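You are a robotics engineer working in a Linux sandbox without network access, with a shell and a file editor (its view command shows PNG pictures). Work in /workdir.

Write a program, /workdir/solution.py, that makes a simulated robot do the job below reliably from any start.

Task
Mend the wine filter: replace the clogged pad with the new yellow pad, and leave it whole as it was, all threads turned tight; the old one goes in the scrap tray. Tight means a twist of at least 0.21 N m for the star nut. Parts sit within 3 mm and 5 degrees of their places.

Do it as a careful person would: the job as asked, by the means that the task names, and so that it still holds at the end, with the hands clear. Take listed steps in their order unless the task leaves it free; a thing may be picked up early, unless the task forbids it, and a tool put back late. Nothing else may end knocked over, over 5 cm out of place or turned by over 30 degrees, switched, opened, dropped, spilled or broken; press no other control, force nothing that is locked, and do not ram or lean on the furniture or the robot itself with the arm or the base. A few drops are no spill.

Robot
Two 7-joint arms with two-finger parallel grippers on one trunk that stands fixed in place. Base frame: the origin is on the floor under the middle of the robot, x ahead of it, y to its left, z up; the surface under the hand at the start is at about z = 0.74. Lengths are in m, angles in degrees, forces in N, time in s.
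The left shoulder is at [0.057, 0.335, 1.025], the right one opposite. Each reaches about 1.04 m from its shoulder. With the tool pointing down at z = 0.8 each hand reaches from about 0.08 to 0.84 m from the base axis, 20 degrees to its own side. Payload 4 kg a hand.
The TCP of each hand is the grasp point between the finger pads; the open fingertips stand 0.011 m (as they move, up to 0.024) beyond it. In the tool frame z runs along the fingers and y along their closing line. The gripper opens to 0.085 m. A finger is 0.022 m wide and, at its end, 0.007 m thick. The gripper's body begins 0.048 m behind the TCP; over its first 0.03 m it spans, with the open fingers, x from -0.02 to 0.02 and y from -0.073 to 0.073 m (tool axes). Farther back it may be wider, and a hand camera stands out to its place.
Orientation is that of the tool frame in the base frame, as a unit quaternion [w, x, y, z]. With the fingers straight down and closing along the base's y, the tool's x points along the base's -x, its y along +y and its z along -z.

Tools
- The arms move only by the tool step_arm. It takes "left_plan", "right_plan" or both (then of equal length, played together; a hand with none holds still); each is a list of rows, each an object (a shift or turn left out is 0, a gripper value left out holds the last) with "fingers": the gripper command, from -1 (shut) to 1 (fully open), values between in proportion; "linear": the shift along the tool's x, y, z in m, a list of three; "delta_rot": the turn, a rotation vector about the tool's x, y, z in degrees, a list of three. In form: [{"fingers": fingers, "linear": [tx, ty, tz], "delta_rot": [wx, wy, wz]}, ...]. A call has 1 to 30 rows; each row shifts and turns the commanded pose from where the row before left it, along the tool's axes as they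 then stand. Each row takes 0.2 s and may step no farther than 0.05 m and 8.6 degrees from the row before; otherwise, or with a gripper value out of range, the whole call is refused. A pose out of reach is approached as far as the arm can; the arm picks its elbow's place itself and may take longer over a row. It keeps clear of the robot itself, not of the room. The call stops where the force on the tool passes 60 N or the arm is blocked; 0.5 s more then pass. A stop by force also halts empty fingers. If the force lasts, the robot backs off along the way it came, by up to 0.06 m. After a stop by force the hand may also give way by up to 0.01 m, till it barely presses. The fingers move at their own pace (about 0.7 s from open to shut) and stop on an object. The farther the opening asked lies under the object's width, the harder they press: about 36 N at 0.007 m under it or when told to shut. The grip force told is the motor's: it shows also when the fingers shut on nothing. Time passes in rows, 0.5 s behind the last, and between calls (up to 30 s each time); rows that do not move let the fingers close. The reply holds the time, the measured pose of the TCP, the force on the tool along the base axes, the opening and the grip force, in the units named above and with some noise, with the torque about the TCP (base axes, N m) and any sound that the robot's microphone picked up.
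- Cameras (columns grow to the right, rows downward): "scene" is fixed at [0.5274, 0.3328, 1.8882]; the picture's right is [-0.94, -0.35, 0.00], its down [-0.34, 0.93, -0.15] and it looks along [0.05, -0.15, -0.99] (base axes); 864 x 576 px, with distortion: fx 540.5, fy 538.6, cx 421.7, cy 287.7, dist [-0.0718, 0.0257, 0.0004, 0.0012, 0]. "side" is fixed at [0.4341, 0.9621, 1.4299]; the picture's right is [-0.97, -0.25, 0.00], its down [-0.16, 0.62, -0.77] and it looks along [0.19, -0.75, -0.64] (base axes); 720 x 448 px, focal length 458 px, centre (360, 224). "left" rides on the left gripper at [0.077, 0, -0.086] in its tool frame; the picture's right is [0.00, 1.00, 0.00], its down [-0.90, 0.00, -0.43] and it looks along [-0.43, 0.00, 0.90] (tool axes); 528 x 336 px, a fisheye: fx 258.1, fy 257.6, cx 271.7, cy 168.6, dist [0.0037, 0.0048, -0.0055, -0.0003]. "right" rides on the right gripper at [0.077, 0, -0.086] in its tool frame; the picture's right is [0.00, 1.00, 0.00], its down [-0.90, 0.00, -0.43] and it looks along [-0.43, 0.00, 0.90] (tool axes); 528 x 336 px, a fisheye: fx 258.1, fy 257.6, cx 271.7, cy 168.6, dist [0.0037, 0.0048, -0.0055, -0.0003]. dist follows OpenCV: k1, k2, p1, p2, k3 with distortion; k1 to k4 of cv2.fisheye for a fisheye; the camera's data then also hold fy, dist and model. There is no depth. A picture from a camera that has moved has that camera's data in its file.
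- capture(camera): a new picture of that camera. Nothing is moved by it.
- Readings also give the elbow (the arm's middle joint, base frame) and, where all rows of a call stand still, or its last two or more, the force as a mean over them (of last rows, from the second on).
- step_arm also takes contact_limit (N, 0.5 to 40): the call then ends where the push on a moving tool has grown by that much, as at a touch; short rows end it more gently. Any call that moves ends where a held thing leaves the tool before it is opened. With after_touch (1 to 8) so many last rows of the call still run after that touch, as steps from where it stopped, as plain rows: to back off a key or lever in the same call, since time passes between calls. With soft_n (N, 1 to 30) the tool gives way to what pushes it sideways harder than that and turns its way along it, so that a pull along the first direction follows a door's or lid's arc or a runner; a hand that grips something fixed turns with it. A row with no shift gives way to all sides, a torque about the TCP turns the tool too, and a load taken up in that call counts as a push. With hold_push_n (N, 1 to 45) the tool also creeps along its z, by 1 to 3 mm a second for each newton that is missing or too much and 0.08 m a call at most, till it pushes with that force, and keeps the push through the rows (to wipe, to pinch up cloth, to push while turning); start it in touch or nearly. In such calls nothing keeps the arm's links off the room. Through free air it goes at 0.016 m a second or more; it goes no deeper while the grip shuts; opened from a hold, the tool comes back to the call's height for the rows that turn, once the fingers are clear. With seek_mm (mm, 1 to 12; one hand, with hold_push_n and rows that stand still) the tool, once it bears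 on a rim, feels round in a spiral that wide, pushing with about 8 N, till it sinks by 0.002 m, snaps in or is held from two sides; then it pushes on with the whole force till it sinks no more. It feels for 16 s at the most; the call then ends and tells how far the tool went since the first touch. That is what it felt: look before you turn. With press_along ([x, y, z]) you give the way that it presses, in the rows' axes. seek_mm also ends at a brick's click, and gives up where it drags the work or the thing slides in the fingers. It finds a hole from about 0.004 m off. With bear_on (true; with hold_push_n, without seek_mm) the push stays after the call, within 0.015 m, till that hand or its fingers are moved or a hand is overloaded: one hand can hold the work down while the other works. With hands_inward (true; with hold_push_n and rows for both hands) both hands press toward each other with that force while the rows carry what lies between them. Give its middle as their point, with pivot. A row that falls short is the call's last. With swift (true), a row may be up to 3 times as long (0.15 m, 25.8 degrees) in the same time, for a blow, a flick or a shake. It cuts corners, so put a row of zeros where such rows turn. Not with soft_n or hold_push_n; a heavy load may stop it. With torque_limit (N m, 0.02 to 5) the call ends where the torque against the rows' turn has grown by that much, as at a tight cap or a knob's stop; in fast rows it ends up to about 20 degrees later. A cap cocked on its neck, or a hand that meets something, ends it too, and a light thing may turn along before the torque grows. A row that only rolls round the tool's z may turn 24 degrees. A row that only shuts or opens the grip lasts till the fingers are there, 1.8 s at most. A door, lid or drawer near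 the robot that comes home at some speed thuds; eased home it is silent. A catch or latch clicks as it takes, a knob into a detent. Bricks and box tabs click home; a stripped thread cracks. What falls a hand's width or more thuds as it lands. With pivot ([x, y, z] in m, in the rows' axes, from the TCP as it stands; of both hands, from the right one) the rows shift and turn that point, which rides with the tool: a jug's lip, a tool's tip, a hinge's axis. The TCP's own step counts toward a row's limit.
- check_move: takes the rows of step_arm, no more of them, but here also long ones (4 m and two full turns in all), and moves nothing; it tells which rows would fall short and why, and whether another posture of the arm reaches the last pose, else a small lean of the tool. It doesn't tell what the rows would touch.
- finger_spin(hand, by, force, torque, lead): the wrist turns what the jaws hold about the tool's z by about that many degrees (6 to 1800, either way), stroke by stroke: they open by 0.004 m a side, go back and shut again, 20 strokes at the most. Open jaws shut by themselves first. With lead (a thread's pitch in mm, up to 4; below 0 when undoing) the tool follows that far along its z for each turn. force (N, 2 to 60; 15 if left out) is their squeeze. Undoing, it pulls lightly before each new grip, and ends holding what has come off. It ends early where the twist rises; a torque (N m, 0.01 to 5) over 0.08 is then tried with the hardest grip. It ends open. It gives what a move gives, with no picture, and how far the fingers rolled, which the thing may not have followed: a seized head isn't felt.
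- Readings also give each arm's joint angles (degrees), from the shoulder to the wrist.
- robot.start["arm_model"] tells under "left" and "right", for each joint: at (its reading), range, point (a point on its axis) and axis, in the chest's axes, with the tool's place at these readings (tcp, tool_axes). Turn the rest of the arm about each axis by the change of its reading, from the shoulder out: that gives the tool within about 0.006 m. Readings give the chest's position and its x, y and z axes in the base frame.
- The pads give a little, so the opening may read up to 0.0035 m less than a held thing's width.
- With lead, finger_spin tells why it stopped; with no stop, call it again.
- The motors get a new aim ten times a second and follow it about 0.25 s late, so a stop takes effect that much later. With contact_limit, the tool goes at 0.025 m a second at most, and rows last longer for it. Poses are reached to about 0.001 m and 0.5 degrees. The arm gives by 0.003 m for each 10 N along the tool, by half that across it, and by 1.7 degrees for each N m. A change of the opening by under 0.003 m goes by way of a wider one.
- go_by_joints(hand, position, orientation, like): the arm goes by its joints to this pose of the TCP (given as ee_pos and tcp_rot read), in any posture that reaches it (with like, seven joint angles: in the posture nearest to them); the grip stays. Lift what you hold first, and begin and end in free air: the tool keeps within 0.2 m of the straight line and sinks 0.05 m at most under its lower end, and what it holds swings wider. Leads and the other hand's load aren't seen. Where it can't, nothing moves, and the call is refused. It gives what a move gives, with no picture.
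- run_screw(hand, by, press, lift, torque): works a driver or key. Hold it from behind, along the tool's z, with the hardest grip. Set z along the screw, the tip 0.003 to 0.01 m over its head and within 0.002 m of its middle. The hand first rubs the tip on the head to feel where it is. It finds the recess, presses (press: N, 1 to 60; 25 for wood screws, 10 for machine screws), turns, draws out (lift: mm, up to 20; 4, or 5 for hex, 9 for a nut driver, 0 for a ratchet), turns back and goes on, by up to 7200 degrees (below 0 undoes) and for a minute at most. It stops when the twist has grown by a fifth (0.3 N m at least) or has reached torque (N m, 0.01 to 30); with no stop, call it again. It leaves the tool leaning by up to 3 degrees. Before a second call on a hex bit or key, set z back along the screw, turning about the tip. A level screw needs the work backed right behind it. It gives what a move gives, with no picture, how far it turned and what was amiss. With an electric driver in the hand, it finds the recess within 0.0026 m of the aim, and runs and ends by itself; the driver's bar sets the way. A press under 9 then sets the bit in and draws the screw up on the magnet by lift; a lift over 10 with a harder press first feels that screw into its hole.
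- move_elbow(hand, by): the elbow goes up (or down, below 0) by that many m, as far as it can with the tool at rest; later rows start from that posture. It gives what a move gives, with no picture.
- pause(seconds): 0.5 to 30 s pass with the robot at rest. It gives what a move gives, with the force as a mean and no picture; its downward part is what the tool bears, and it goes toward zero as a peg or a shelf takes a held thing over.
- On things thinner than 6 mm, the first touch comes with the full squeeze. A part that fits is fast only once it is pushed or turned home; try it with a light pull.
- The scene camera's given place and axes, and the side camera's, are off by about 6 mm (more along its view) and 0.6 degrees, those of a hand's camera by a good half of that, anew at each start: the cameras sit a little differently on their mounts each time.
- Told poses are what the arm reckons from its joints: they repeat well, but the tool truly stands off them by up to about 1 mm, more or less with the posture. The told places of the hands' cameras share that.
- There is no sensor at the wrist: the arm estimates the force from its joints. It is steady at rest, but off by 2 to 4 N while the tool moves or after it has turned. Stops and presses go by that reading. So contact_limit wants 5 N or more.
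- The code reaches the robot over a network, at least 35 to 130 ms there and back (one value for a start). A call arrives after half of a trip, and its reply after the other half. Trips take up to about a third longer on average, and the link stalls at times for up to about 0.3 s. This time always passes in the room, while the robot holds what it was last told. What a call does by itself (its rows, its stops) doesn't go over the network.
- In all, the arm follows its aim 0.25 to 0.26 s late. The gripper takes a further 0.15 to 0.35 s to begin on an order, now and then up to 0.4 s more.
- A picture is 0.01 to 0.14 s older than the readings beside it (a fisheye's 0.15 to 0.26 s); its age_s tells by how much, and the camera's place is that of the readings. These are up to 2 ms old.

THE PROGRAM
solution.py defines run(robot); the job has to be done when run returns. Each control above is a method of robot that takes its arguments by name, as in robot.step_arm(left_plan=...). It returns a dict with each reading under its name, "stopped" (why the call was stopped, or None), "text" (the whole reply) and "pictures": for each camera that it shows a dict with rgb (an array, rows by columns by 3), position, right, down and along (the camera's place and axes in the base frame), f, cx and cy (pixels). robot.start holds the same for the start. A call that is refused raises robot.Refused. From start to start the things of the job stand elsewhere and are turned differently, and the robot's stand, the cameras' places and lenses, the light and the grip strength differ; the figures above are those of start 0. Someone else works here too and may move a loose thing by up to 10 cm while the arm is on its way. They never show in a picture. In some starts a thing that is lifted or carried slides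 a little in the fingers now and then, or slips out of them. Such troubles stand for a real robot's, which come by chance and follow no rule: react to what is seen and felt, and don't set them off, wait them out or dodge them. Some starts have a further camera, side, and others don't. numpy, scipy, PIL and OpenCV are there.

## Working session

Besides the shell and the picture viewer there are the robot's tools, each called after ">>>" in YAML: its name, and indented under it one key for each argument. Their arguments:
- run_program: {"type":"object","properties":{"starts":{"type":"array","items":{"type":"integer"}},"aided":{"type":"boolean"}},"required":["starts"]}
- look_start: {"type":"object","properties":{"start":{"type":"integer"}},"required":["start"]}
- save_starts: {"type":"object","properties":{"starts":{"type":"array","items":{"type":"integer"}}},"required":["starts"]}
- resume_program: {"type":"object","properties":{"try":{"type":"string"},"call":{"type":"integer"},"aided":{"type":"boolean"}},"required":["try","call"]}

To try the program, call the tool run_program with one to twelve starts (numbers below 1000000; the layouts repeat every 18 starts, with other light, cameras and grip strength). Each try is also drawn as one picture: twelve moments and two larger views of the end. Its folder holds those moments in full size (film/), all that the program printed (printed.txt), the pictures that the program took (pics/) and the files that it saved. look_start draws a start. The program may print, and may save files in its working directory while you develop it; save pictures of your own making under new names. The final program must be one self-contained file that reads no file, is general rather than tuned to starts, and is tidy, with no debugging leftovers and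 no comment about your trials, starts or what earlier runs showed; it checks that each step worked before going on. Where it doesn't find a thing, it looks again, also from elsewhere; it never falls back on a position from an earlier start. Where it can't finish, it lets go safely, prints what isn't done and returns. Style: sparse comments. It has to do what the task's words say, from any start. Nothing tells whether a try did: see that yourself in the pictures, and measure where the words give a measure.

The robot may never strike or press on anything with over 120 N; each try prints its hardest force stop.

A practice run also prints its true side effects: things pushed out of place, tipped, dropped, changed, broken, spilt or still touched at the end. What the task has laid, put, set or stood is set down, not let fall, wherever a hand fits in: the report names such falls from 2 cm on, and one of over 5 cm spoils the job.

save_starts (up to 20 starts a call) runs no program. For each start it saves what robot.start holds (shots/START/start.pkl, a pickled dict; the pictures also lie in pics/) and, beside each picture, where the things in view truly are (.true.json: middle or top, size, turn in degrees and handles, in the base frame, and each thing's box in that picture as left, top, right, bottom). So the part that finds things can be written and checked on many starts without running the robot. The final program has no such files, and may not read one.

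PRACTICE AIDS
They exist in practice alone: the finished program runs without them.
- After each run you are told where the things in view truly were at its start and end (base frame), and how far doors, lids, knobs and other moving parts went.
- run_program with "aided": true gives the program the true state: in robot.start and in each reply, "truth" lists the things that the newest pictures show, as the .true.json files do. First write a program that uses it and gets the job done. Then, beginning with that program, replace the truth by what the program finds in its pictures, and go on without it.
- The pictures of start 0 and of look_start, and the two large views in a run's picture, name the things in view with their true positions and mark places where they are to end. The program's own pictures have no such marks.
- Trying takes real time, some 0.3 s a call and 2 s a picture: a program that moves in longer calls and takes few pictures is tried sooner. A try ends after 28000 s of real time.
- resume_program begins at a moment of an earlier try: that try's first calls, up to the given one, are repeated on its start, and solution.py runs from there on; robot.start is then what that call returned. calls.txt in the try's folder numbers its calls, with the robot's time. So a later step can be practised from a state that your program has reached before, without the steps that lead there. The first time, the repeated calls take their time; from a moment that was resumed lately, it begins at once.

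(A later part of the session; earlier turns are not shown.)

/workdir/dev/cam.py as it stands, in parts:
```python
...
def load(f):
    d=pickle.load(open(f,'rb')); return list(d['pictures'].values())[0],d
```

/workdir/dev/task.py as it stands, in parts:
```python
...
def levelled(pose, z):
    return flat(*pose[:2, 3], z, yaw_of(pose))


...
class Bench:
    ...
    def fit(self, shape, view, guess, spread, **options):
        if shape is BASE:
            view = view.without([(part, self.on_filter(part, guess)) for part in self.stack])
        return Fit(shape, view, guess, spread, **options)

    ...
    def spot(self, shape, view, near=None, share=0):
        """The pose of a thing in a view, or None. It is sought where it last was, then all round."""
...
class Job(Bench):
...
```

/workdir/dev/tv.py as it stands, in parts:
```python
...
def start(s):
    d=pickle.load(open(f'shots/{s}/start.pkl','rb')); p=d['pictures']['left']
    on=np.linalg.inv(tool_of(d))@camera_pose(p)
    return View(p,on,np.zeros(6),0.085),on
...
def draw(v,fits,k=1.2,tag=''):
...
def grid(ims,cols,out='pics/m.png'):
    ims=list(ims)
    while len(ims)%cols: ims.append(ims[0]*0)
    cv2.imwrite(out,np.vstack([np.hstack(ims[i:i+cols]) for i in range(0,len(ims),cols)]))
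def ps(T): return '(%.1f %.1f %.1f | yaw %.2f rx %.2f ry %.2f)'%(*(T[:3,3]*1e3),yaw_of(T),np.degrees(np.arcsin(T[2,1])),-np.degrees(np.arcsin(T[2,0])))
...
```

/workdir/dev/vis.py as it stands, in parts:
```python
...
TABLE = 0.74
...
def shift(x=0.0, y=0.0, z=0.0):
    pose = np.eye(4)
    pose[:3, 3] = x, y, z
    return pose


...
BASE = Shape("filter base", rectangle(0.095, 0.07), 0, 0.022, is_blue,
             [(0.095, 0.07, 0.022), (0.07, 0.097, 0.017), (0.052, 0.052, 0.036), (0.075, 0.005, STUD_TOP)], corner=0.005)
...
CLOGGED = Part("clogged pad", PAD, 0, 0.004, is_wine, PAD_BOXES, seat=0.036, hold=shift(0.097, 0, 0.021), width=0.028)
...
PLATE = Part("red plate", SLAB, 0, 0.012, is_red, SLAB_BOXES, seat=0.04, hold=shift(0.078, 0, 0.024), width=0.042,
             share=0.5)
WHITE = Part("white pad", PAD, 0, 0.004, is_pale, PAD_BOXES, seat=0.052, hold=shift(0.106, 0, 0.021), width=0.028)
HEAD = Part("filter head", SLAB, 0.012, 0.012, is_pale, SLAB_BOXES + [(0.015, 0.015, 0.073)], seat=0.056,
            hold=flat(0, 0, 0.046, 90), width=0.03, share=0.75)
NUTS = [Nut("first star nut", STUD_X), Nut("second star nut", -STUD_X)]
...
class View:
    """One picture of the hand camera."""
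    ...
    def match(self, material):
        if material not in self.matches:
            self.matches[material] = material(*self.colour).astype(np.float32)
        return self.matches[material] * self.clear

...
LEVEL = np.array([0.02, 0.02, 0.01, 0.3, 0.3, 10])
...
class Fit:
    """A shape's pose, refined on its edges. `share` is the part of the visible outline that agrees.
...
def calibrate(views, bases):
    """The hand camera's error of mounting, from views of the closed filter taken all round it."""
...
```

```bash
cd /workdir && cat dev/vis.py
```

```text
"""Mend the wine filter: take it apart, scrap the clogged pad, rebuild it on the yellow pad.

The left hand does the work and finds every part with its own camera, by matching the part's
outline. Poses are 4x4 matrices in the base frame. A part's origin is the middle of its underside,
with x along its length and z up.
"""
import contextlib
import copy
import itertools

import cv2
import numpy as np
from scipy.spatial.transform import Rotation

TABLE = 0.74
TRAY_FLOOR, RAIL_TOP = 0.004, 0.022
STUD_X, STUD_TOP, PITCH = 0.07, 0.08, 0.00125
SHOULDER = np.array([0.057, 0.335, 1.025])
HAND_LENGTH, REACH, MAX_OPENING = 0.3095, 0.715, 0.085
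WORK_AREA = np.array([[0.25, -0.45], [0.86, 0.8]])


# ---------------------------------------------------------------- poses

def shift(x=0.0, y=0.0, z=0.0):
    pose = np.eye(4)
    pose[:3, 3] = x, y, z
    return pose


def turn(x=0.0, y=0.0, z=0.0):
    pose = np.eye(4)
    pose[:3, :3] = Rotation.from_rotvec([x, y, z], degrees=True).as_matrix()
    return pose


def flat(x, y, z, yaw):
    return shift(x, y, z) @ turn(z=yaw)


def nudge(step):
    return shift(*step[:3]) @ turn(*step[3:])


def between(a, b):
    """The shift (m) and turn (degrees) that lead from pose a to pose b, in a's axes."""
    rel = np.linalg.inv(a) @ b
    return np.r_[rel[:3, 3], Rotation.from_matrix(rel[:3, :3]).as_rotvec(degrees=True)]


def place(pose, points):
    return np.asarray(points, float) @ pose[:3, :3].T + pose[:3, 3]


def yaw_of(pose):
    return np.degrees(np.arctan2(pose[1, 0], pose[0, 0]))


def tilt_of(pose):
    return np.degrees(np.arccos(np.clip(pose[2, 2], -1, 1)))


def wrap(angle, period=360):
    return (angle + period / 2) % period - period / 2


def nearest_twin(pose, like, period=180):
    """The same symmetric thing, described with the yaw nearest to that of `like`."""
    return pose @ turn(z=period * round(wrap(yaw_of(like) - yaw_of(pose)) / period))


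# ---------------------------------------------------------------- shapes

def above(value, limit, width):
    return np.clip((value - limit) / width + 0.5, 0, 1)


# How well a pixel matches a material, from its redness, blueness and brightness against the table's.
def is_blue(r, b, light):
    return above(b - r, 0.45, 0.16) * above(-r, 0.1, 0.1)


def is_yellow(r, b, light):
    return above(-b, 0.12, 0.1) * above(-r, -0.12, 0.08) * above(light, -0.9, 0.3)


def is_red(r, b, light):
    return above(r, 0.36, 0.2) * above(r - 1.5 * b, 0.2, 0.2)


def is_wine(r, b, light):
    return above(r, 0.27, 0.16) * above(b, 0.17, 0.12)


def is_pale(r, b, light):
    return above(b - r, 0.13, 0.1) * above(r - b, -0.55, 0.12) * above(b, 0.04, 0.06) * above(light, -0.95, 0.3)


def is_black(r, b, light):
    return above(-light, 0.75, 0.3) * above(-r, -0.12, 0.1) * above(r - b, -0.58, 0.15) * above(b, 0.04, 0.1)


def is_knob(r, b, light):
    walls = above(-light, 1.15, 0.3) * above(-r, -0.12, 0.06) * above(r - b, -0.5, 0.15)
    return np.maximum(is_black(r, b, light - 0.35), walls)


def is_brown(r, b, light):
    return above(-light, 0.4, 0.2) * above(r, 0.03, 0.06) * above(-r, -0.4, 0.1) * above(-b, -0.12, 0.1)


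def rectangle(a, b):
    return [(a, -b), (a, b), (-a, b), (-a, -b)]


def eared(reach, width, half=0.052):
    side = [(half, -half), (half, -width), (reach, -width), (reach, width), (half, width), (half, half)]
    return side + [(-x, -y) for x, y in side]


def ring(radius, z, angles):
    angles = np.radians(angles)
    return np.c_[radius * np.cos(angles), radius * np.sin(angles), np.full(len(angles), z)]


class Shape:
    """An upright prism of one material. `boxes` (half length, half width, height) are the room it takes."""

    small, period = False, 180

    def __init__(self, name, outline, bottom, top, material, boxes, corner=0.003, spacing=0.004, share=0.6):
        self.name, self.bottom, self.top, self.material = name, bottom, top, material
        self.boxes, self.least_share = boxes, share
        self.outline = np.array(outline)
        self.radius = np.linalg.norm(self.outline, axis=1).max()
        points, tangents = [], []
        for a, b in zip(self.outline, np.roll(self.outline, -1, axis=0)):
            length = np.linalg.norm(b - a)
            along = (b - a) / length
            count = max(1, int((length - 2 * corner) / spacing))
            for i in range(count):
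                points.append(a + along * (corner + (i + 0.5) * (length - 2 * corner) / count))
                tangents.append([*along, 0])
        self.points, self.tangents = np.array(points), np.array(tangents)

    def rim(self, z):
        return np.c_[self.points, np.full(len(self.points), z)]

    def silhouette(self, eye):
        """Points, tangents and weights of the outline seen from `eye` (own axes).

        Where a wall shows, the outline is its lower edge, which shadows make less sure.
        """
        wall = np.cross(eye - self.rim(0), self.tangents)[:, 2] > 0
        return np.c_[self.points, np.where(wall, self.bottom, self.top)], self.tangents, np.where(wall, 0.5, 1.0)


class Part(Shape):
    """A part of the filter: its height in the stack, where the TCP holds it and its width there."""

    def __init__(self, *shape, seat, hold, width, **options):
        super().__init__(*shape, **options)
        self.seat, self.hold, self.width = seat, hold @ DOWN, width


class Nut(Part):
    """A six-lobed knob on a round hub. Its outline is known from every side."""

    small, period = True, 60
    KNOB_MIDDLE, HEIGHT = 0.02, 0.026
    UPRIGHT = np.eye(4)
    ON_SIDE = shift(-0.013, 0, 0.0145) @ turn(y=90) @ turn(z=30)
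    UPSIDE_DOWN = shift(z=HEIGHT) @ turn(y=180)

    def __init__(self, name, stud):
        lobes = np.add.outer(np.arange(30, 360, 60), [-6, 6]).ravel()
        super().__init__(name, ring(0.0162, 0, lobes)[:, :2], 0, self.HEIGHT, is_knob, [(0.0165, 0.0165, self.HEIGHT)],
                         corner=0, seat=0.068, hold=shift(z=0.031), width=0.0285)
        self.stud = stud
        self.bodies = [np.r_[ring(0.0164, 0.013, lobes), ring(0.0164, 0.0242, lobes), ring(0.0148, 0.026, lobes)],
                       np.vstack([ring(0.0089, z, np.arange(0, 360, 20)) for z in (0, 0.013)])]

    def silhouette(self, eye):
        frame = Rotation.align_vectors([eye - [0, 0, 0.015]], [[0, 0, 1]])[0].as_matrix()

        def seen(points):
            local = (points - eye) @ frame
            return (1000 * local[:, :2] / -local[:, 2:]).astype(np.float32)

        hulls = [body[cv2.convexHull(seen(body), returnPoints=False).ravel()] for body in self.bodies]
        points, tangents = [], []
        for hull, other in zip(hulls, map(seen, hulls[::-1])):
            for a, b in zip(hull, np.roll(hull, -1, axis=0)):
                length = np.linalg.norm(b - a)
                count = max(1, round(length / 0.0022))
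                samples = a + (b - a) * (np.arange(count)[:, None] + 0.5) / count
                for point, pixel in zip(samples, seen(samples)):
                    if cv2.pointPolygonTest(other, tuple(map(float, pixel)), True) < -2:
                        points.append(point)
                        tangents.append((b - a) / length)
        return np.array(points), np.array(tangents), np.ones(len(points))


DOWN = turn(y=180)
PAD, SLAB = eared(0.112, 0.014), eared(0.092, 0.021)
PAD_BOXES = [(0.052, 0.052, 0.004), (0.112, 0.014, 0.004)]
SLAB_BOXES = [(0.052, 0.052, 0.012), (0.092, 0.021, 0.012)]
BASE = Shape("filter base", rectangle(0.095, 0.07), 0, 0.022, is_blue,
             [(0.095, 0.07, 0.022), (0.07, 0.097, 0.017), (0.052, 0.052, 0.036), (0.075, 0.005, STUD_TOP)], corner=0.005)
TRAY = Shape("scrap tray", rectangle(0.134, 0.074), 0.022, 0.022, is_black, [(0.135, 0.075, 0.022)],
             corner=0.018, spacing=0.007)
BOARD = Shape("pad board", rectangle(0.13, 0.145), 0, 0.01, is_brown, [(0.13, 0.145, 0.01), (0.045, 0.135, RAIL_TOP)],
              corner=0.006, spacing=0.008, share=0.5)
CLOGGED = Part("clogged pad", PAD, 0, 0.004, is_wine, PAD_BOXES, seat=0.036, hold=shift(0.097, 0, 0.021), width=0.028)
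YELLOW = Part("yellow pad", PAD, 0, 0.004, is_yellow, PAD_BOXES, seat=0.036, hold=shift(0.097, 0, 0.021), width=0.028)
PLATE = Part("red plate", SLAB, 0, 0.012, is_red, SLAB_BOXES, seat=0.04, hold=shift(0.078, 0, 0.024), width=0.042,
             share=0.5)
WHITE = Part("white pad", PAD, 0, 0.004, is_pale, PAD_BOXES, seat=0.052, hold=shift(0.106, 0, 0.021), width=0.028)
HEAD = Part("filter head", SLAB, 0.012, 0.012, is_pale, SLAB_BOXES + [(0.015, 0.015, 0.073)], seat=0.056,
            hold=flat(0, 0, 0.046, 90), width=0.03, share=0.75)
NUTS = [Nut("first star nut", STUD_X), Nut("second star nut", -STUD_X)]


# ---------------------------------------------------------------- vision

def camera_pose(picture):
    pose = shift(*picture["position"])
    axes = np.column_stack([picture["right"], picture["down"], picture["along"]])
    pose[:3, :3] = Rotation.from_matrix(axes).as_matrix()
    return pose


def fingertip(opening):
    """How far the fingertips stand beyond the TCP."""
    return 0.024 - 0.013 * (opening / MAX_OPENING) ** 3


def tints(rgb):
    logs = np.log(np.asarray(rgb, np.float32) + 4)
    return logs[..., 0] - logs[..., 1], logs[..., 2] - logs[..., 1], logs[..., 1]


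def sample(image, pixels):
    pixels = np.asarray(pixels, np.float32)
    grid = pixels.reshape(len(pixels), -1, 2)
    values = cv2.remap(image, grid[..., 0], grid[..., 1], cv2.INTER_LINEAR)
    return values.reshape(pixels.shape[:-1] + image.shape[2:])


class View:
    """One picture of the hand camera."""

    def __init__(self, picture, on_tool, mount, opening, table_tint=None):
        self.lens = picture["f"], picture["fy"], picture["cx"], picture["cy"], picture["dist"]
        self.told = camera_pose(picture)
        self.tool = self.told @ np.linalg.inv(on_tool)
        self.remount(mount)
        self.rgb = np.asarray(picture["rgb"], np.float32)
        self.clear = self.unhidden(opening)
        smooth = cv2.GaussianBlur(self.rgb, (0, 0), 0.9)
        red, blue, light = tints(smooth)
        exposed = (self.clear > 0) & (smooth.max(axis=2) < 250)
        if table_tint is None:
            wood = exposed & (light > np.percentile(light[exposed], 50))
            table_tint = np.median(red[wood]), np.median(blue[wood])
        self.table_tint = table_tint
        red, blue = red - table_tint[0], blue - table_tint[1]
        # A red channel that has run into its limit hides how red the pixel is.
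        red = np.where(smooth[..., 0] > 250, np.maximum(red, -0.5 * blue.clip(0, 0.2)), red)
        wood = (self.clear > 0) & (np.abs(red) < 0.05) & (np.abs(blue) < 0.07)
        self.colour = red, blue, light - np.percentile(light[wood] if wood.sum() > 500 else light, 55)
        self.matches = {}

    def remount(self, mount):
        self.pose = self.told @ nudge(mount)

    def project(self, points):
        fx, fy, cx, cy, k = self.lens
        x, y, z = np.moveaxis((points - self.pose[:3, 3]) @ self.pose[:3, :3], -1, 0)
        radius = np.hypot(x, y) + 1e-12
        angle = np.minimum(np.arctan2(radius, z), 1.45)
        a2 = angle * angle
        scale = angle * (1 + a2 * (k[0] + a2 * (k[1] + a2 * (k[2] + a2 * k[3])))) / radius
        return np.stack([fx * x * scale + cx, fy * y * scale + cy], axis=-1)

    def unhidden(self, opening):
        """1 where the picture shows the room, 0 on the gripper and outside the lens circle."""
        fx, _, cx, cy, _ = self.lens
        mask = np.zeros(self.rgb.shape[:2], np.uint8)
        cv2.circle(mask, (int(cx), int(cy)), int(1.0 * fx), 1, -1)
        mask[:2], mask[-2:], mask[:, :2], mask[:, -2:] = 0, 0, 0, 0
        inner, tip = opening / 2, fingertip(opening)
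        for side in (1, -1):
            pad = [(x, y, z) for x in (-0.012, 0.012) for y in (inner - 0.0005, inner + 0.009)
                   for z in (tip + 0.0005, tip - 0.04)]
            knuckle = [(x, y, tip - 0.036) for x in (-0.015, 0.015) for y in (inner, inner + 0.034)]
            root = [(x, y, -0.07) for x in (-0.02, 0.02) for y in (0.012, 0.075)]
            back = [(0.012, inner + 0.011, tip - 0.004)] + pad[1::2] + [(0.014, inner + 0.016, tip - 0.04)]
            palm = [(x, y, z) for x in (-0.02, 0.02) for y in (0, 0.04) for z in (-0.046, -0.08)]
            for body in (pad, knuckle + root, back, palm):
                pixels = self.project(place(self.tool, np.array(body) * [1, side, 1]))
                cv2.fillConvexPoly(mask, cv2.convexHull(pixels.round().astype(np.int32)), 0)
        return mask.astype(np.float32)

    def match(self, material):
        if material not in self.matches:
            self.matches[material] = material(*self.colour).astype(np.float32)
        return self.matches[material] * self.clear

    def without(self, things):
        """The same view, leaving out what these (shape, pose) pairs cover."""
        cover = np.zeros(self.clear.shape, np.uint8)
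        for shape, pose in things:
            for z in (0, shape.top / 2, shape.top):
                cv2.fillPoly(cover, [self.project(place(pose, shape.rim(z))).round().astype(np.int32)], 1)
        view = copy.copy(self)
        view.clear = self.clear * (1 - cv2.dilate(cover, np.ones((5, 5), np.uint8)))
        return view


def search(shape, view, level, span, count=3):
    """The likeliest poses of a shape that lies flat on the x-y plane of the pose `level`."""
    cell = 0.001 if shape.small else 0.002
    margin = int((shape.radius + 0.012) / cell)
    size = int(span / cell) + margin
    axis = np.arange(-size, size + 1) * cell
    x, y = np.meshgrid(axis, axis)
    pixels = view.project(place(level, np.stack([x, y, np.full_like(x, shape.top)], axis=-1)))
    evidence = 2 * sample(view.match(shape.material), pixels) - sample(view.clear, pixels)
    band = np.ones((9, 9), np.uint8)
    best = np.full((len(axis) - 2 * margin,) * 2, -1.0)
    best_yaw = np.zeros_like(best)
    for yaw in np.arange(0, shape.period, 30 if shape.small else 4):
        body = np.zeros((2 * margin + 1,) * 2, np.uint8)
        corners = (shape.outline @ turn(z=yaw)[:2, :2].T / cell + margin) * 16
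        cv2.fillPoly(body, [corners.round().astype(np.int32)], 1, shift=4)
        inside, outside = body - cv2.erode(body, band), cv2.dilate(body, band) - body
        template = (inside / inside.sum() - outside / outside.sum()).astype(np.float32)
        score = cv2.matchTemplate(evidence, template, cv2.TM_CCORR) / 2
        best_yaw[score > best] = yaw
        best = np.maximum(best, score)
    poses = []
    while len(poses) < count and best.max() > 0.15:
        row, column = np.unravel_index(best.argmax(), best.shape)
        poses.append(level @ flat(axis[column + margin], axis[row + margin], 0, best_yaw[row, column]))
        cv2.circle(best, (int(column), int(row)), int(0.4 * shape.radius / cell), -1.0, -1)
    return poses


def centred(nut, view, guess):
    """A guess, moved to the middle of the patch that a nut makes in a view however it lies."""
    disc = np.vstack([ring(r, 0.014, np.arange(0, 360, 0.12 / r)) for r in np.arange(0.002, 0.025, 0.002)])
    for _ in range(5):
        weight = sample(view.match(nut.material), view.project(place(guess, disc))) > 0.5
        guess = guess @ shift(*(weight @ disc[:, :2]) / (weight.sum() + 1))
    return guess


def bore_contrast(view, pose):
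    """How much darker a nut's bore is than the hub round it, were the nut lying upside down at this pose."""
    def light(radius):
        return sample(view.colour[2], view.project(place(pose, ring(radius, 0, np.arange(0, 360, 30)))))

    return np.median(light(0.0065)) - np.median(light(0.0018))


class Edges:
    """Where a view shows the outline of a shape, within `reach` pixels of where `pose` puts it."""

    def __init__(self, shape, view, pose, reach):
        self.view = view
        points, tangents, weight = shape.silhouette(place(np.linalg.inv(pose), view.pose[:3, 3]))
        pixels = view.project(place(pose, points))
        along = view.project(place(pose, points + 0.0005 * tangents)) - pixels
        along /= np.linalg.norm(along, axis=1, keepdims=True)
        normal = np.c_[-along[:, 1], along[:, 0]]
        steps = np.arange(-reach - 3, reach + 3.01, 0.5)
        grid = (pixels[:, None, None] + steps[None, :, None, None] * normal[:, None, None]
                + np.arange(-2, 3)[None, None, :, None] * (0.5 if shape.small else 1) * along[:, None, None])
        profile = sample(view.rgb, grid).mean(axis=2)
        match = sample(view.match(shape.material), grid).mean(axis=2)
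        seen = sample(view.clear, grid).min(axis=2)[:, np.abs(steps) <= 3].min(axis=1) > 0.99
        slope = np.linalg.norm(profile[:, 7:-5] - profile[:, 5:-7], axis=2)
        contrast = slope / (np.linalg.norm(profile[:, 6:-6], axis=2) + 60)
        inner, outer = match[:, :-12], match[:, 12:]
        steps = steps[6:-6]
        peak = np.zeros_like(slope, bool)
        peak[:, 1:-1] = (slope[:, 1:-1] >= slope[:, :-2]) & (slope[:, 1:-1] > slope[:, 2:])
        merit = peak * contrast / (contrast + 0.04) * inner * (1 - 0.6 * outer)
        index = (merit * (1 - 0.5 * np.abs(steps) / reach)).argmax(axis=1).clip(1, len(steps) - 2)
        rows = np.arange(len(points))
        a, b, c = slope[rows, index - 1], slope[rows, index], slope[rows, index + 1]
        offset = steps[index] + 0.25 * (a - c) / np.minimum(a - 2 * b + c, -1e-6)
        found = seen & (merit[rows, index] > 0.14)
        self.seen, self.found = seen, found
        self.points, self.normal = points[found], normal[found]
        self.pixels = (pixels + offset[:, None] * normal)[found]
        self.weight = weight[found]

    def misses(self, pose):
        return np.sum((self.view.project(place(pose, self.points)) - self.pixels) * self.normal, axis=1)


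def descend(misses, weight, start, centre, spread, scale):
    """A few steps of robust least squares, with a Gaussian prior on the parameters."""
    values = start.copy()
    jacobian = None
    for _ in range(4):
        now = misses(values)
        if jacobian is None:
            jacobian = np.column_stack([(misses(values + 1e-3 * step) - now) / 1e-3 for step in np.diag(spread)])
        w = weight / (1 + (now / scale) ** 2) ** 2 / 0.5 ** 2
        lhs = jacobian.T @ (jacobian * w[:, None]) + np.eye(len(values))
        values = values - spread * np.linalg.solve(lhs, jacobian.T @ (w * now) + (values - centre) / spread)
    return values


LYING = np.array([0.02, 0.02, 1e-6, 1e-4, 1e-4, 10])
LEVEL = np.array([0.02, 0.02, 0.01, 0.3, 0.3, 10])
LOOSE = np.array([0.02, 0.02, 0.01, 10, 10, 10])


class Fit:
    """A shape's pose, refined on its edges. `share` is the part of the visible outline that agrees.

    `spread` tells how far the guess may be off, along and about the base axes.
    """

    def __init__(self, shape, view, guess, spread=LYING, reaches=(8, 5, 3, 2)):
        origin = shift(*guess[:3, 3])
        attitude = np.linalg.inv(origin) @ guess

        def pose(v):
            return origin @ nudge(v[:6]) @ attitude

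        spread = np.r_[spread, 0.1]
        values = np.zeros(7)
        self.pose, self.count, self.share, self.good = guess, 0, 0.0, False
        for reach in reaches[1:] if shape.small else reaches:
            edges = Edges(shape, view, pose(values), reach)
            if len(edges.points) < 6:
                return
            values = descend(lambda v: edges.misses(pose(v)) + v[6], edges.weight,
                             values, np.zeros(7), spread, 0.5 * reach)
        self.pose, self.edges = pose(values), edges
        agree = np.abs(edges.misses(self.pose) + values[6]) < 1.0
        self.count = int(agree.sum())
        self.share = self.count / edges.seen.sum()
        self.visible = edges.seen.mean()
        weakest = np.linalg.eigvalsh(edges.normal[agree].T @ edges.normal[agree])[0]
        self.good = self.share >= shape.least_share and weakest >= (1.5 if shape.small else 5)


def calibrate(views, bases):
    """The hand camera's error of mounting, from views of the closed filter taken all round it."""
    origin = flat(*bases[0][:2, 3], TABLE, yaw_of(bases[0]))
    spread = np.r_[[0.005] * 3, [0.4] * 3, 0.01, 0.01, 3, 0.001, 0.001, 1, 0.15, 0.15, 0.001]
    values = np.zeros(len(spread))

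    def poses(v):
        base = origin @ flat(v[6], v[7], 0, v[8])
        return (BASE, base @ shift(z=v[14]), v[12]), (HEAD, base @ flat(v[9], v[10], HEAD.seat, v[11]), v[13])

    def misses(v):
        for view in views:
            view.remount(v[:6])
        return np.concatenate([e.misses(pose) + bias for shape, pose, bias in poses(v) for e in edges[shape]])

    edges = {BASE: [Edges(BASE, view, base, 3) for view, base in zip(views, bases)], HEAD: []}
    for scale in (10, 3, 1.5, 1, 0.7):
        weight = np.concatenate([np.where(e.weight < 1, 0.1, 1) for e in edges[BASE] + edges[HEAD]])
        values = descend(misses, weight, values, np.zeros(len(spread)), spread, scale)
        scatter = np.median(np.abs(misses(values)))
        if scale < 10:
            edges = {shape: [Edges(shape, view, pose, 3) for view in views] for shape, pose, _ in poses(values)}
    return values[:6], origin @ flat(values[6], values[7], 0, values[8]), scatter
```

```bash
cd /workdir && cat runs/023_start102/pics/010_left.json | head -50 | tr -d '\n ' ; echo; python3 -c "
import cv2,numpy as np,glob
fs=sorted(glob.glob('runs/023_start102/pics/*_left.png'))[:6]
ims=[cv2.imread(f) for f in fs]
cv2.imwrite('pics/m.png',np.vstack([np.hstack(ims[:3]),np.hstack(ims[3:])]))"
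```

```text
{"position":[0.632,0.1062,1.0147],"right":[-0.9462,-0.3234,-0.0013],"down":[-0.2916,0.8518,0.4351],"along":[-0.1396,0.4121,-0.9003],"f":258.1,"cx":271.7,"cy":168.6,"fy":257.6,"dist":[0.0037,0.0048,-0.0055,-0.0003],"model":"fisheye","age_s":0.222}
```

View /workdir/pics/m.png

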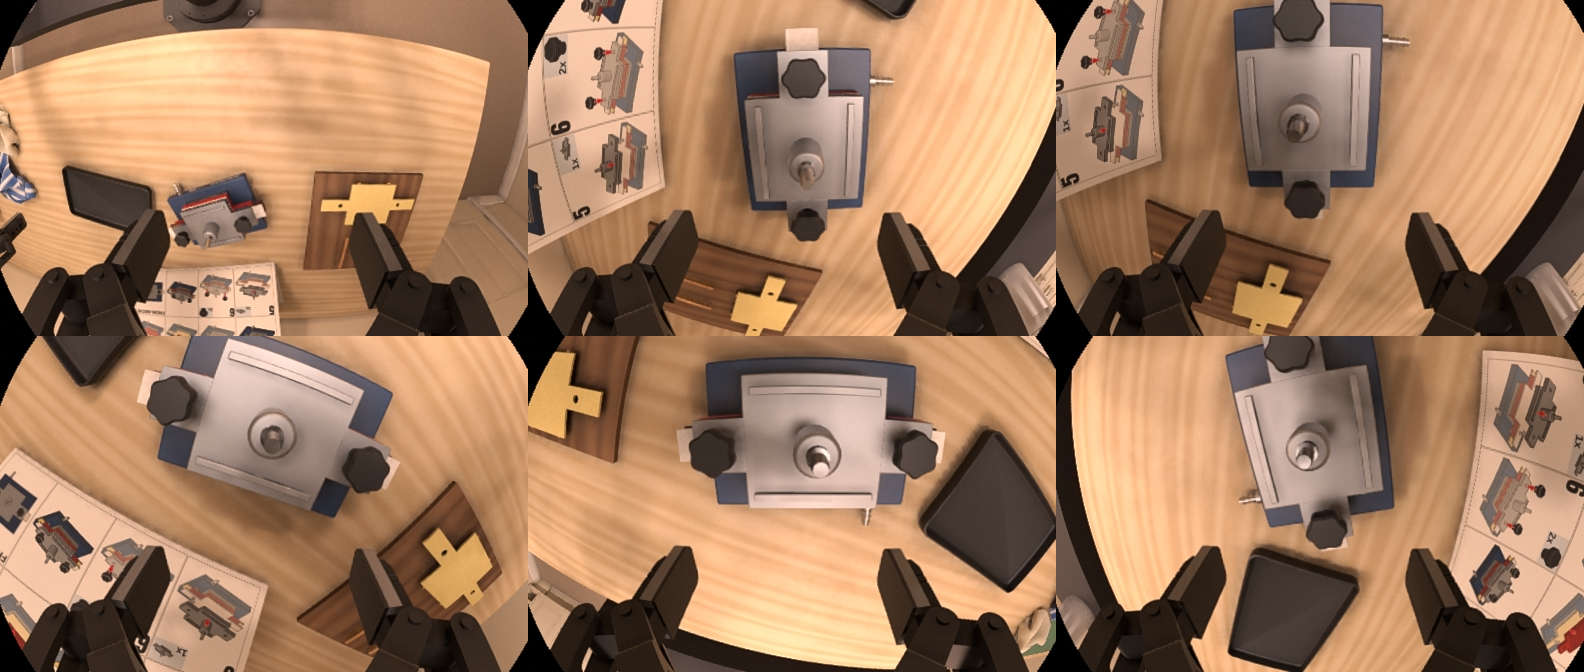

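```bash
cd /workdir && cat > dev/t21.py <<'E'
from tv import *
import glob
exec(open('dev/task.py').read())
def pic(f):
    p=json.load(open(f[:-3]+'json')); p['rgb']=cv2.imread(f)[:,:,::-1]; return p
ON=None
def on_tool():
    global ON
    if ON is None: ON=start(0)[1]
    return ON
def views(run,mount=np.zeros(6),opening=0.085):
    fs_=sorted(glob.glob(f'runs/{run}/pics/*_left.png'))
    first=View(pic(fs_[0]),on_tool(),mount,0.085)
    return first,fs_[1:]
if __name__=='__main__':
    first,F=views('023_start102')
    j=Job.__new__(Job); j.mount=np.zeros(6); j.where={}; j.stack={CLOGGED, PLATE, WHITE, HEAD, *NUTS}; j.held=j.lost=None
    b=j.spot(BASE,first); print(ps(b))
    V=[View(pic(f),on_tool(),np.zeros(6),0.085,first.table_tint) for f in F[:5]]
    b=j.spot(BASE,V[0],b); print(ps(b))
    base=levelled(b,TABLE)
    fits=[j.fit(BASE,v,base,LEVEL) for v in V[1:]]
    for f in fits: print(fs(f))
    m,b,sc=calibrate(V[1:],[f.pose for f in fits]); print(m*[1e3,1e3,1e3,1,1,1],ps(b),sc)
    hs=[Fit(HEAD,v,b@shift(z=HEAD.seat)) for v in V[1:]]
    for f in hs: print(fs(f))
    grid([draw(v,[(BASE,f),(HEAD,h)],k=1.5) for v,f,h in zip(V[1:],fits,hs)],2)
E
python3 dev/t21.py
```

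```text
(643.7 145.8 717.3 | yaw 106.79 rx 0.10 ry -0.01)
(635.4 156.4 746.3 | yaw 108.92 rx 0.27 ry -0.07)
(635.5 156.9 746.2 | yaw 108.86 rx 0.16 ry 0.03) n82 sh1.00
(628.3 152.6 744.3 | yaw 109.18 rx -0.13 ry -0.30) n51 sh0.80
(630.6 165.7 746.4 | yaw 108.94 rx -0.03 ry 0.28) n86 sh0.97
(630.6 151.8 722.7 | yaw 109.03 rx -0.06 ry -0.10) n24 sh0.49
[ 6.03  1.73  7.34  0.06  0.04 -0.24] (628.3 158.9 740.0 | yaw 109.19 rx 0.00 ry -0.00) 0.18165831830452073
(628.3 159.4 796.0 | yaw 109.18 rx -0.00 ry -0.00) n100 sh0.89
(628.1 159.0 796.0 | yaw 109.26 rx 0.00 ry 0.00) n100 sh0.83
(628.3 158.8 796.0 | yaw 109.12 rx -0.00 ry -0.00) n101 sh0.83
(628.4 158.8 796.0 | yaw 109.16 rx -0.00 ry -0.00) n97 sh0.89
```

View /workdir/pics/m.png

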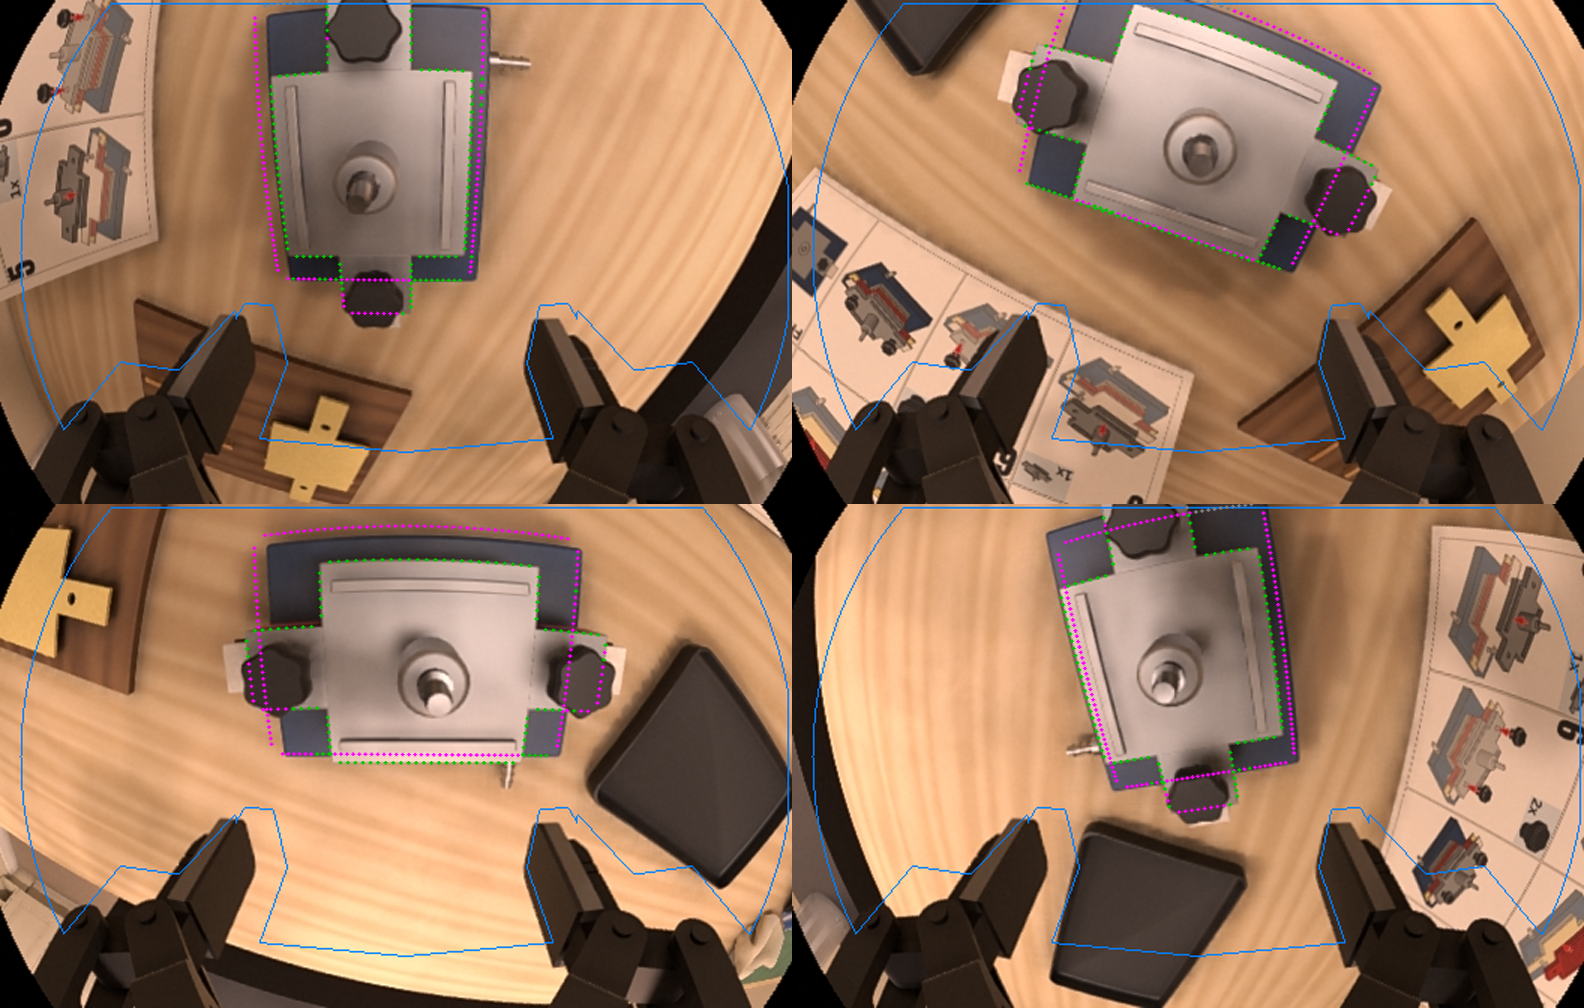

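```bash
cd /workdir && ls runs/023_start106/pics | grep png | tail -32 | tr '\n' ' '; sed -n 185,260p runs/023_start106/calls.txt | tr '\n' ';'; python3 -c "
import cv2,numpy as np,glob
fs=sorted(glob.glob('runs/023_start106/pics/*_left.png'))[-24:]
ims=[cv2.putText(cv2.resize(cv2.imread(f),None,fx=.75,fy=.75,interpolation=cv2.INTER_AREA),f[-12:-9],(5,20),0,.7,(255,0,0),2) for f in fs]
cv2.imwrite('pics/m.png',np.vstack([np.hstack(ims[i:i+4]) for i in range(0,24,4)]))"
```

```text
153_left.png 159_left.png 168_left.png 171_left.png 178_left.png 181_left.png 190_left.png 194_left.png 200_left.png 207_left.png 211_left.png 217_left.png 225_left.png 228_left.png 231_left.png 238_left.png 241_left.png 245_left.png 248_left.png 255_left.png 258_left.png 262_left.png 269_left.png 272_left.png 275_left.png 279_left.png 282_left.png 285_left.png 288_left.png 291_left.png 295_left.png 298_left.png 185 381.4 s step_arm;186 383.4 s step_arm;187 384.5 s pause;188 384.5 s capture;189 387.6 s step_arm;190 388.6 s pause;191 388.7 s capture;192 391.7 s step_arm;193 392.8 s pause;194 392.9 s capture;195 395.0 s step_arm;196 396.1 s step_arm;197 397.3 s step_arm;198 398.4 s step_arm;199 401.0 s step_arm;200 402.1 s pause;201 402.1 s capture;202 403.0 s step_arm;203 404.0 s pause;204 404.1 s capture;205 406.8 s step_arm;206 407.9 s pause;207 407.9 s capture;208 412.8 s step_arm;209 413.9 s pause;210 413.9 s capture;211 415.4 s step_arm;212 416.2 s step_arm;213 418.2 s step_arm;214 420.1 s step_arm;215 421.4 s step_arm;216 422.5 s pause;217 422.6 s capture;218 425.2 s step_arm;219 426.3 s pause;220 426.4 s capture;221 429.7 s step_arm;222 430.8 s pause;223 430.9 s capture;224 434.8 s step_arm;225 435.9 s step_arm;226 437.0 s step_arm;227 438.2 s step_arm;228 440.2 s step_arm;229 441.2 s pause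;230 441.3 s capture;231 445.9 s step_arm;232 447.0 s pause;233 447.1 s capture;234 450.1 s step_arm;235 451.2 s pause;236 451.2 s capture;237 454.8 s step_arm;238 455.9 s pause;239 455.9 s capture;240 459.8 s step_arm;241 460.9 s pause;242 460.9 s capture;243 463.4 s step_arm;244 464.4 s pause;245 464.5 s capture;246 467.9 s step_arm;247 469.0 s pause;248 469.0 s capture;249 472.6 s step_arm;250 473.7 s pause;251 473.7 s capture;252 477.8 s step_arm;253 478.9 s pause;254 478.9 s capture;255 482.3 s step_arm;256 483.4 s pause;257 483.5 s capture;258 497.7 s step_arm;259 498.5 s step_arm;260 501.0 s step_arm;
```

View /workdir/pics/m.png

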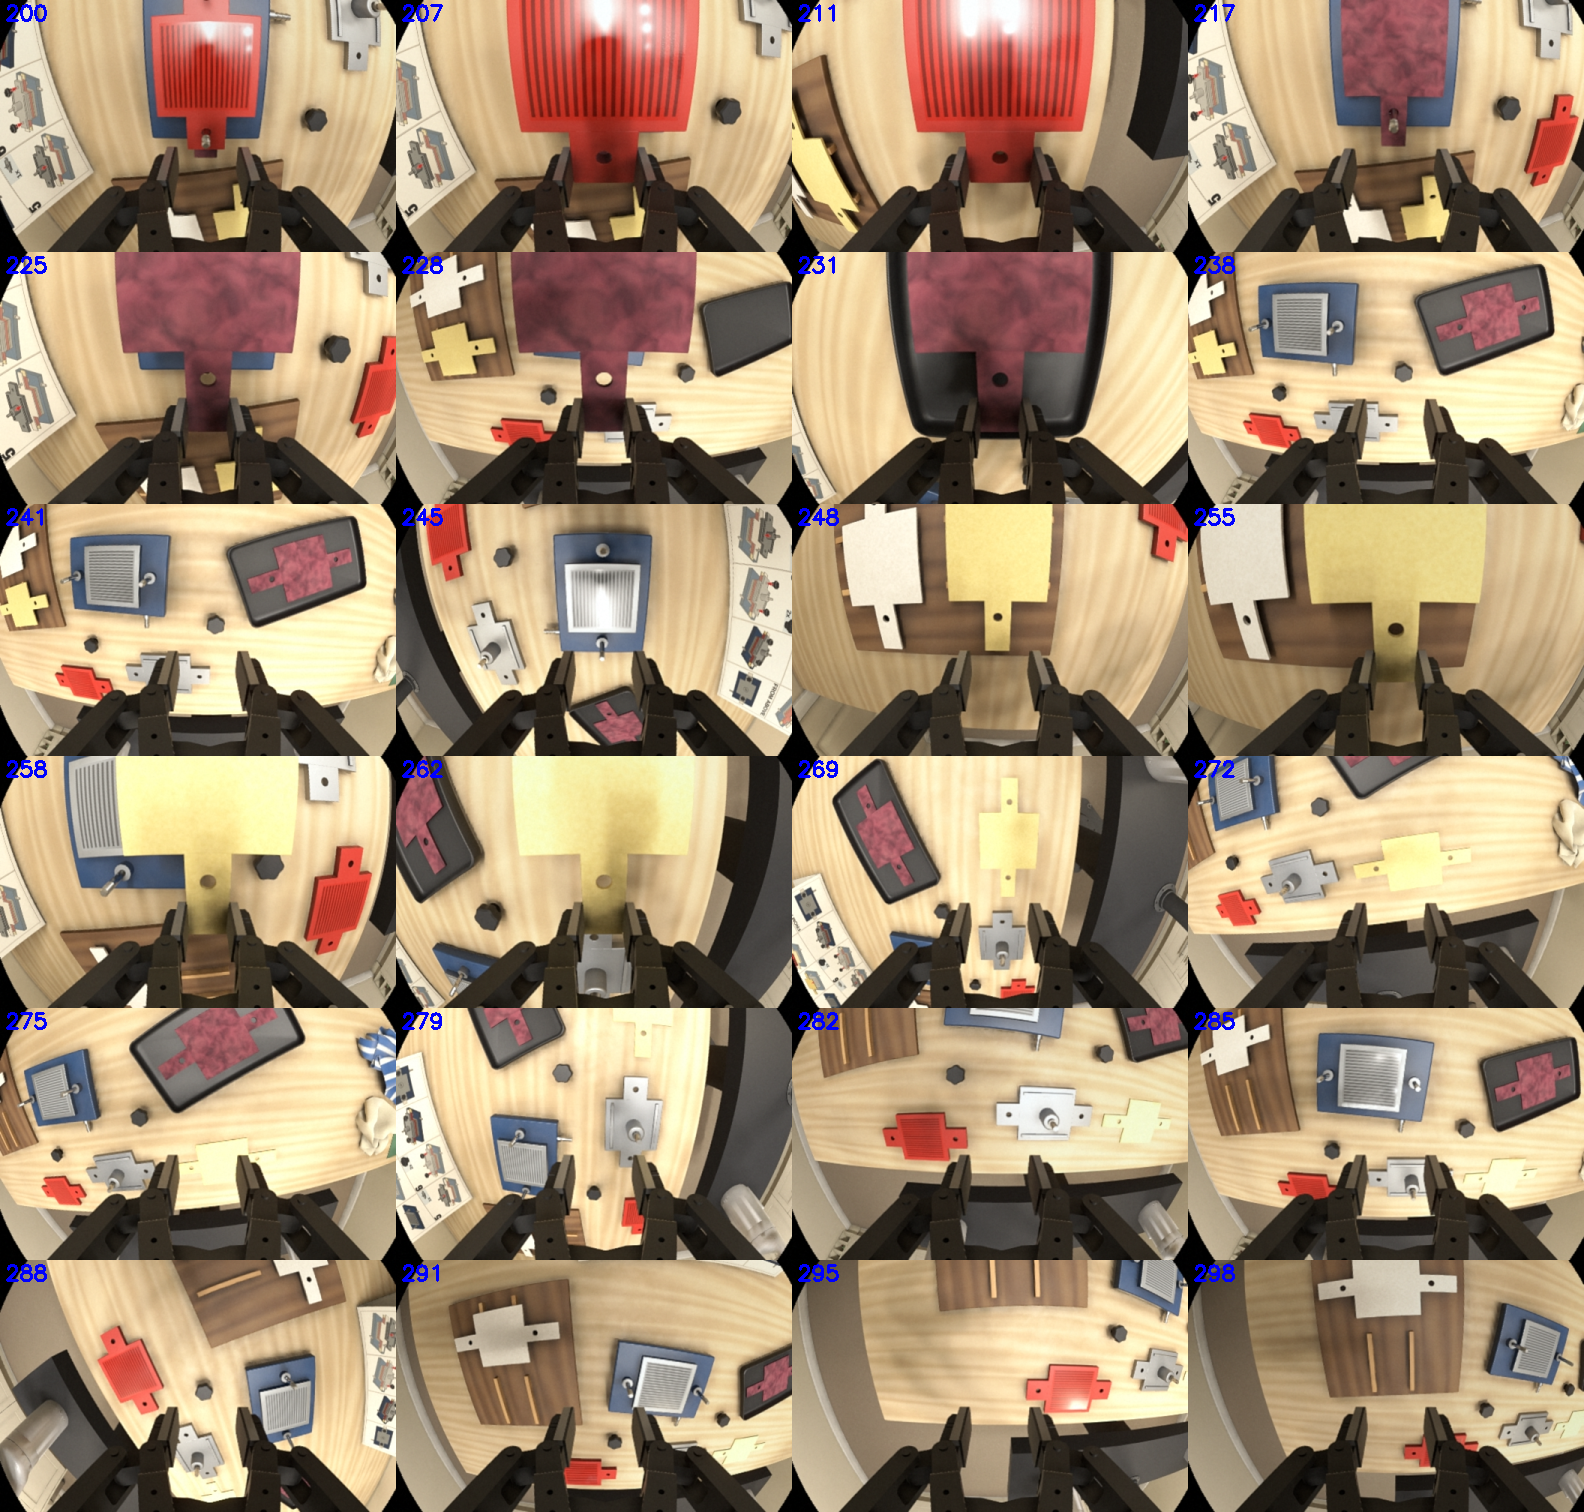

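```bash
cd /workdir && cat > dev/t22.py <<'E'
from t21 import *
first,F=views('023_start106')
print(first.table_tint)
ims=[]
for n,pts in ((255,[(270,60),(270,200),(100,280)]),(258,[(270,60),(200,30),(370,100),(275,210),(430,200),(420,60)]),(262,[(200,60),(270,60),(360,60),(420,100),(140,100),(270,210)]),(269,[(290,110),(290,50),(290,170),(340,110),(240,110)]),(272,[(300,140),(220,155),(300,200),(300,90)]),(282,[(460,150),(460,110),(400,200)]),(279,[(330,10),(270,20)])):
    v=View(pic(f'runs/023_start106/pics/{n}_left.png'),on_tool(),np.zeros(6),0.03,first.table_tint)
    for x,y in pts: print(n,(x,y),v.rgb[y-1:y+2,x-1:x+2].mean((0,1)).round(),np.array([c[y,x] for c in v.colour]),v.match(is_yellow)[y,x])
    ims+=[v.rgb[:,:,::-1].astype(np.uint8),np.dstack([(v.match(is_yellow)*255).astype(np.uint8)]*3)]
grid(ims[2:],4)
E
python3 dev/t22.py
```

```text
(np.float32(0.13882732), np.float32(-0.25890946))
255 (270, 60) [229. 208. 131.] [-0.04 -0.19  0.14] 1.0
255 (270, 200) [138. 118.  70.] [ 0.02 -0.23 -0.41] 1.0
255 (100, 280) [166. 142. 105.] [ 0.01 -0.04 -0.23] 0.0
258 (270, 60) [254. 243. 162.] [-0.   -0.14  0.17] 0.70407325
258 (200, 30) [254. 255. 189.] [-0.   -0.04  0.21] 0.0
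258 (370, 100) [254. 252. 175.] [-0.  -0.1  0.2] 0.2833789
258 (275, 210) [144. 124.  74.] [ 0.01 -0.24 -0.49] 1.0
258 (430, 200) [184.  55.  41.] [ 1.02 -0.01 -1.26] 0.0
258 (420, 60) [171. 150. 122.] [-0.01  0.06 -0.29] 0.0
262 (200, 60) [248. 248. 183.] [-0.14 -0.04  0.2 ] 0.0
262 (270, 60) [243. 227. 149.] [-0.07 -0.15  0.11] 0.82260543
262 (360, 60) [246. 247. 183.] [-0.14 -0.03  0.19] 0.0
262 (420, 100) [245. 227. 181.] [-0.06  0.04  0.11] 0.0
262 (140, 100) [243. 223. 179.] [-0.05  0.04  0.1 ] 0.0
262 (270, 210) [136. 117.  70.] [ 0.01 -0.23 -0.54] 1.0
269 (290, 110) [255. 245. 166.] [-0.   -0.12  0.09] 0.53243095
269 (290, 50) [255. 255. 183.] [-0.   -0.06  0.13] 0.0
269 (290, 170) [255. 247. 167.] [-0.   -0.13  0.1 ] 0.5687898
269 (340, 110) [243. 211. 160.] [-0.   -0.01 -0.06] 0.0
269 (240, 110) [255. 232. 181.] [-0.01  0.02  0.04] 0.0
272 (300, 140) [254. 251. 168.] [-0.   -0.13  0.09] 0.6401103
272 (220, 155) [224. 194. 147.] [-0.   -0.02 -0.16] 0.0
272 (300, 200) [253. 239. 185.] [-0.    0.01  0.04] 0.0
272 (300, 90) [250. 224. 177.] [-0.03  0.02 -0.02] 0.0
282 (460, 150) [244. 249. 206.] [-0.16  0.07  0.29] 0.0
282 (460, 110) [241. 222. 174.] [-0.06  0.02  0.17] 0.0
282 (400, 200) [245. 227. 179.] [-0.07  0.03  0.2 ] 0.0
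279 (330, 10) [254. 254. 216.] [-0.05  0.1   0.11] 0.0
279 (270, 20) [254. 251. 203.] [-0.03  0.05  0.09] 0.0
```

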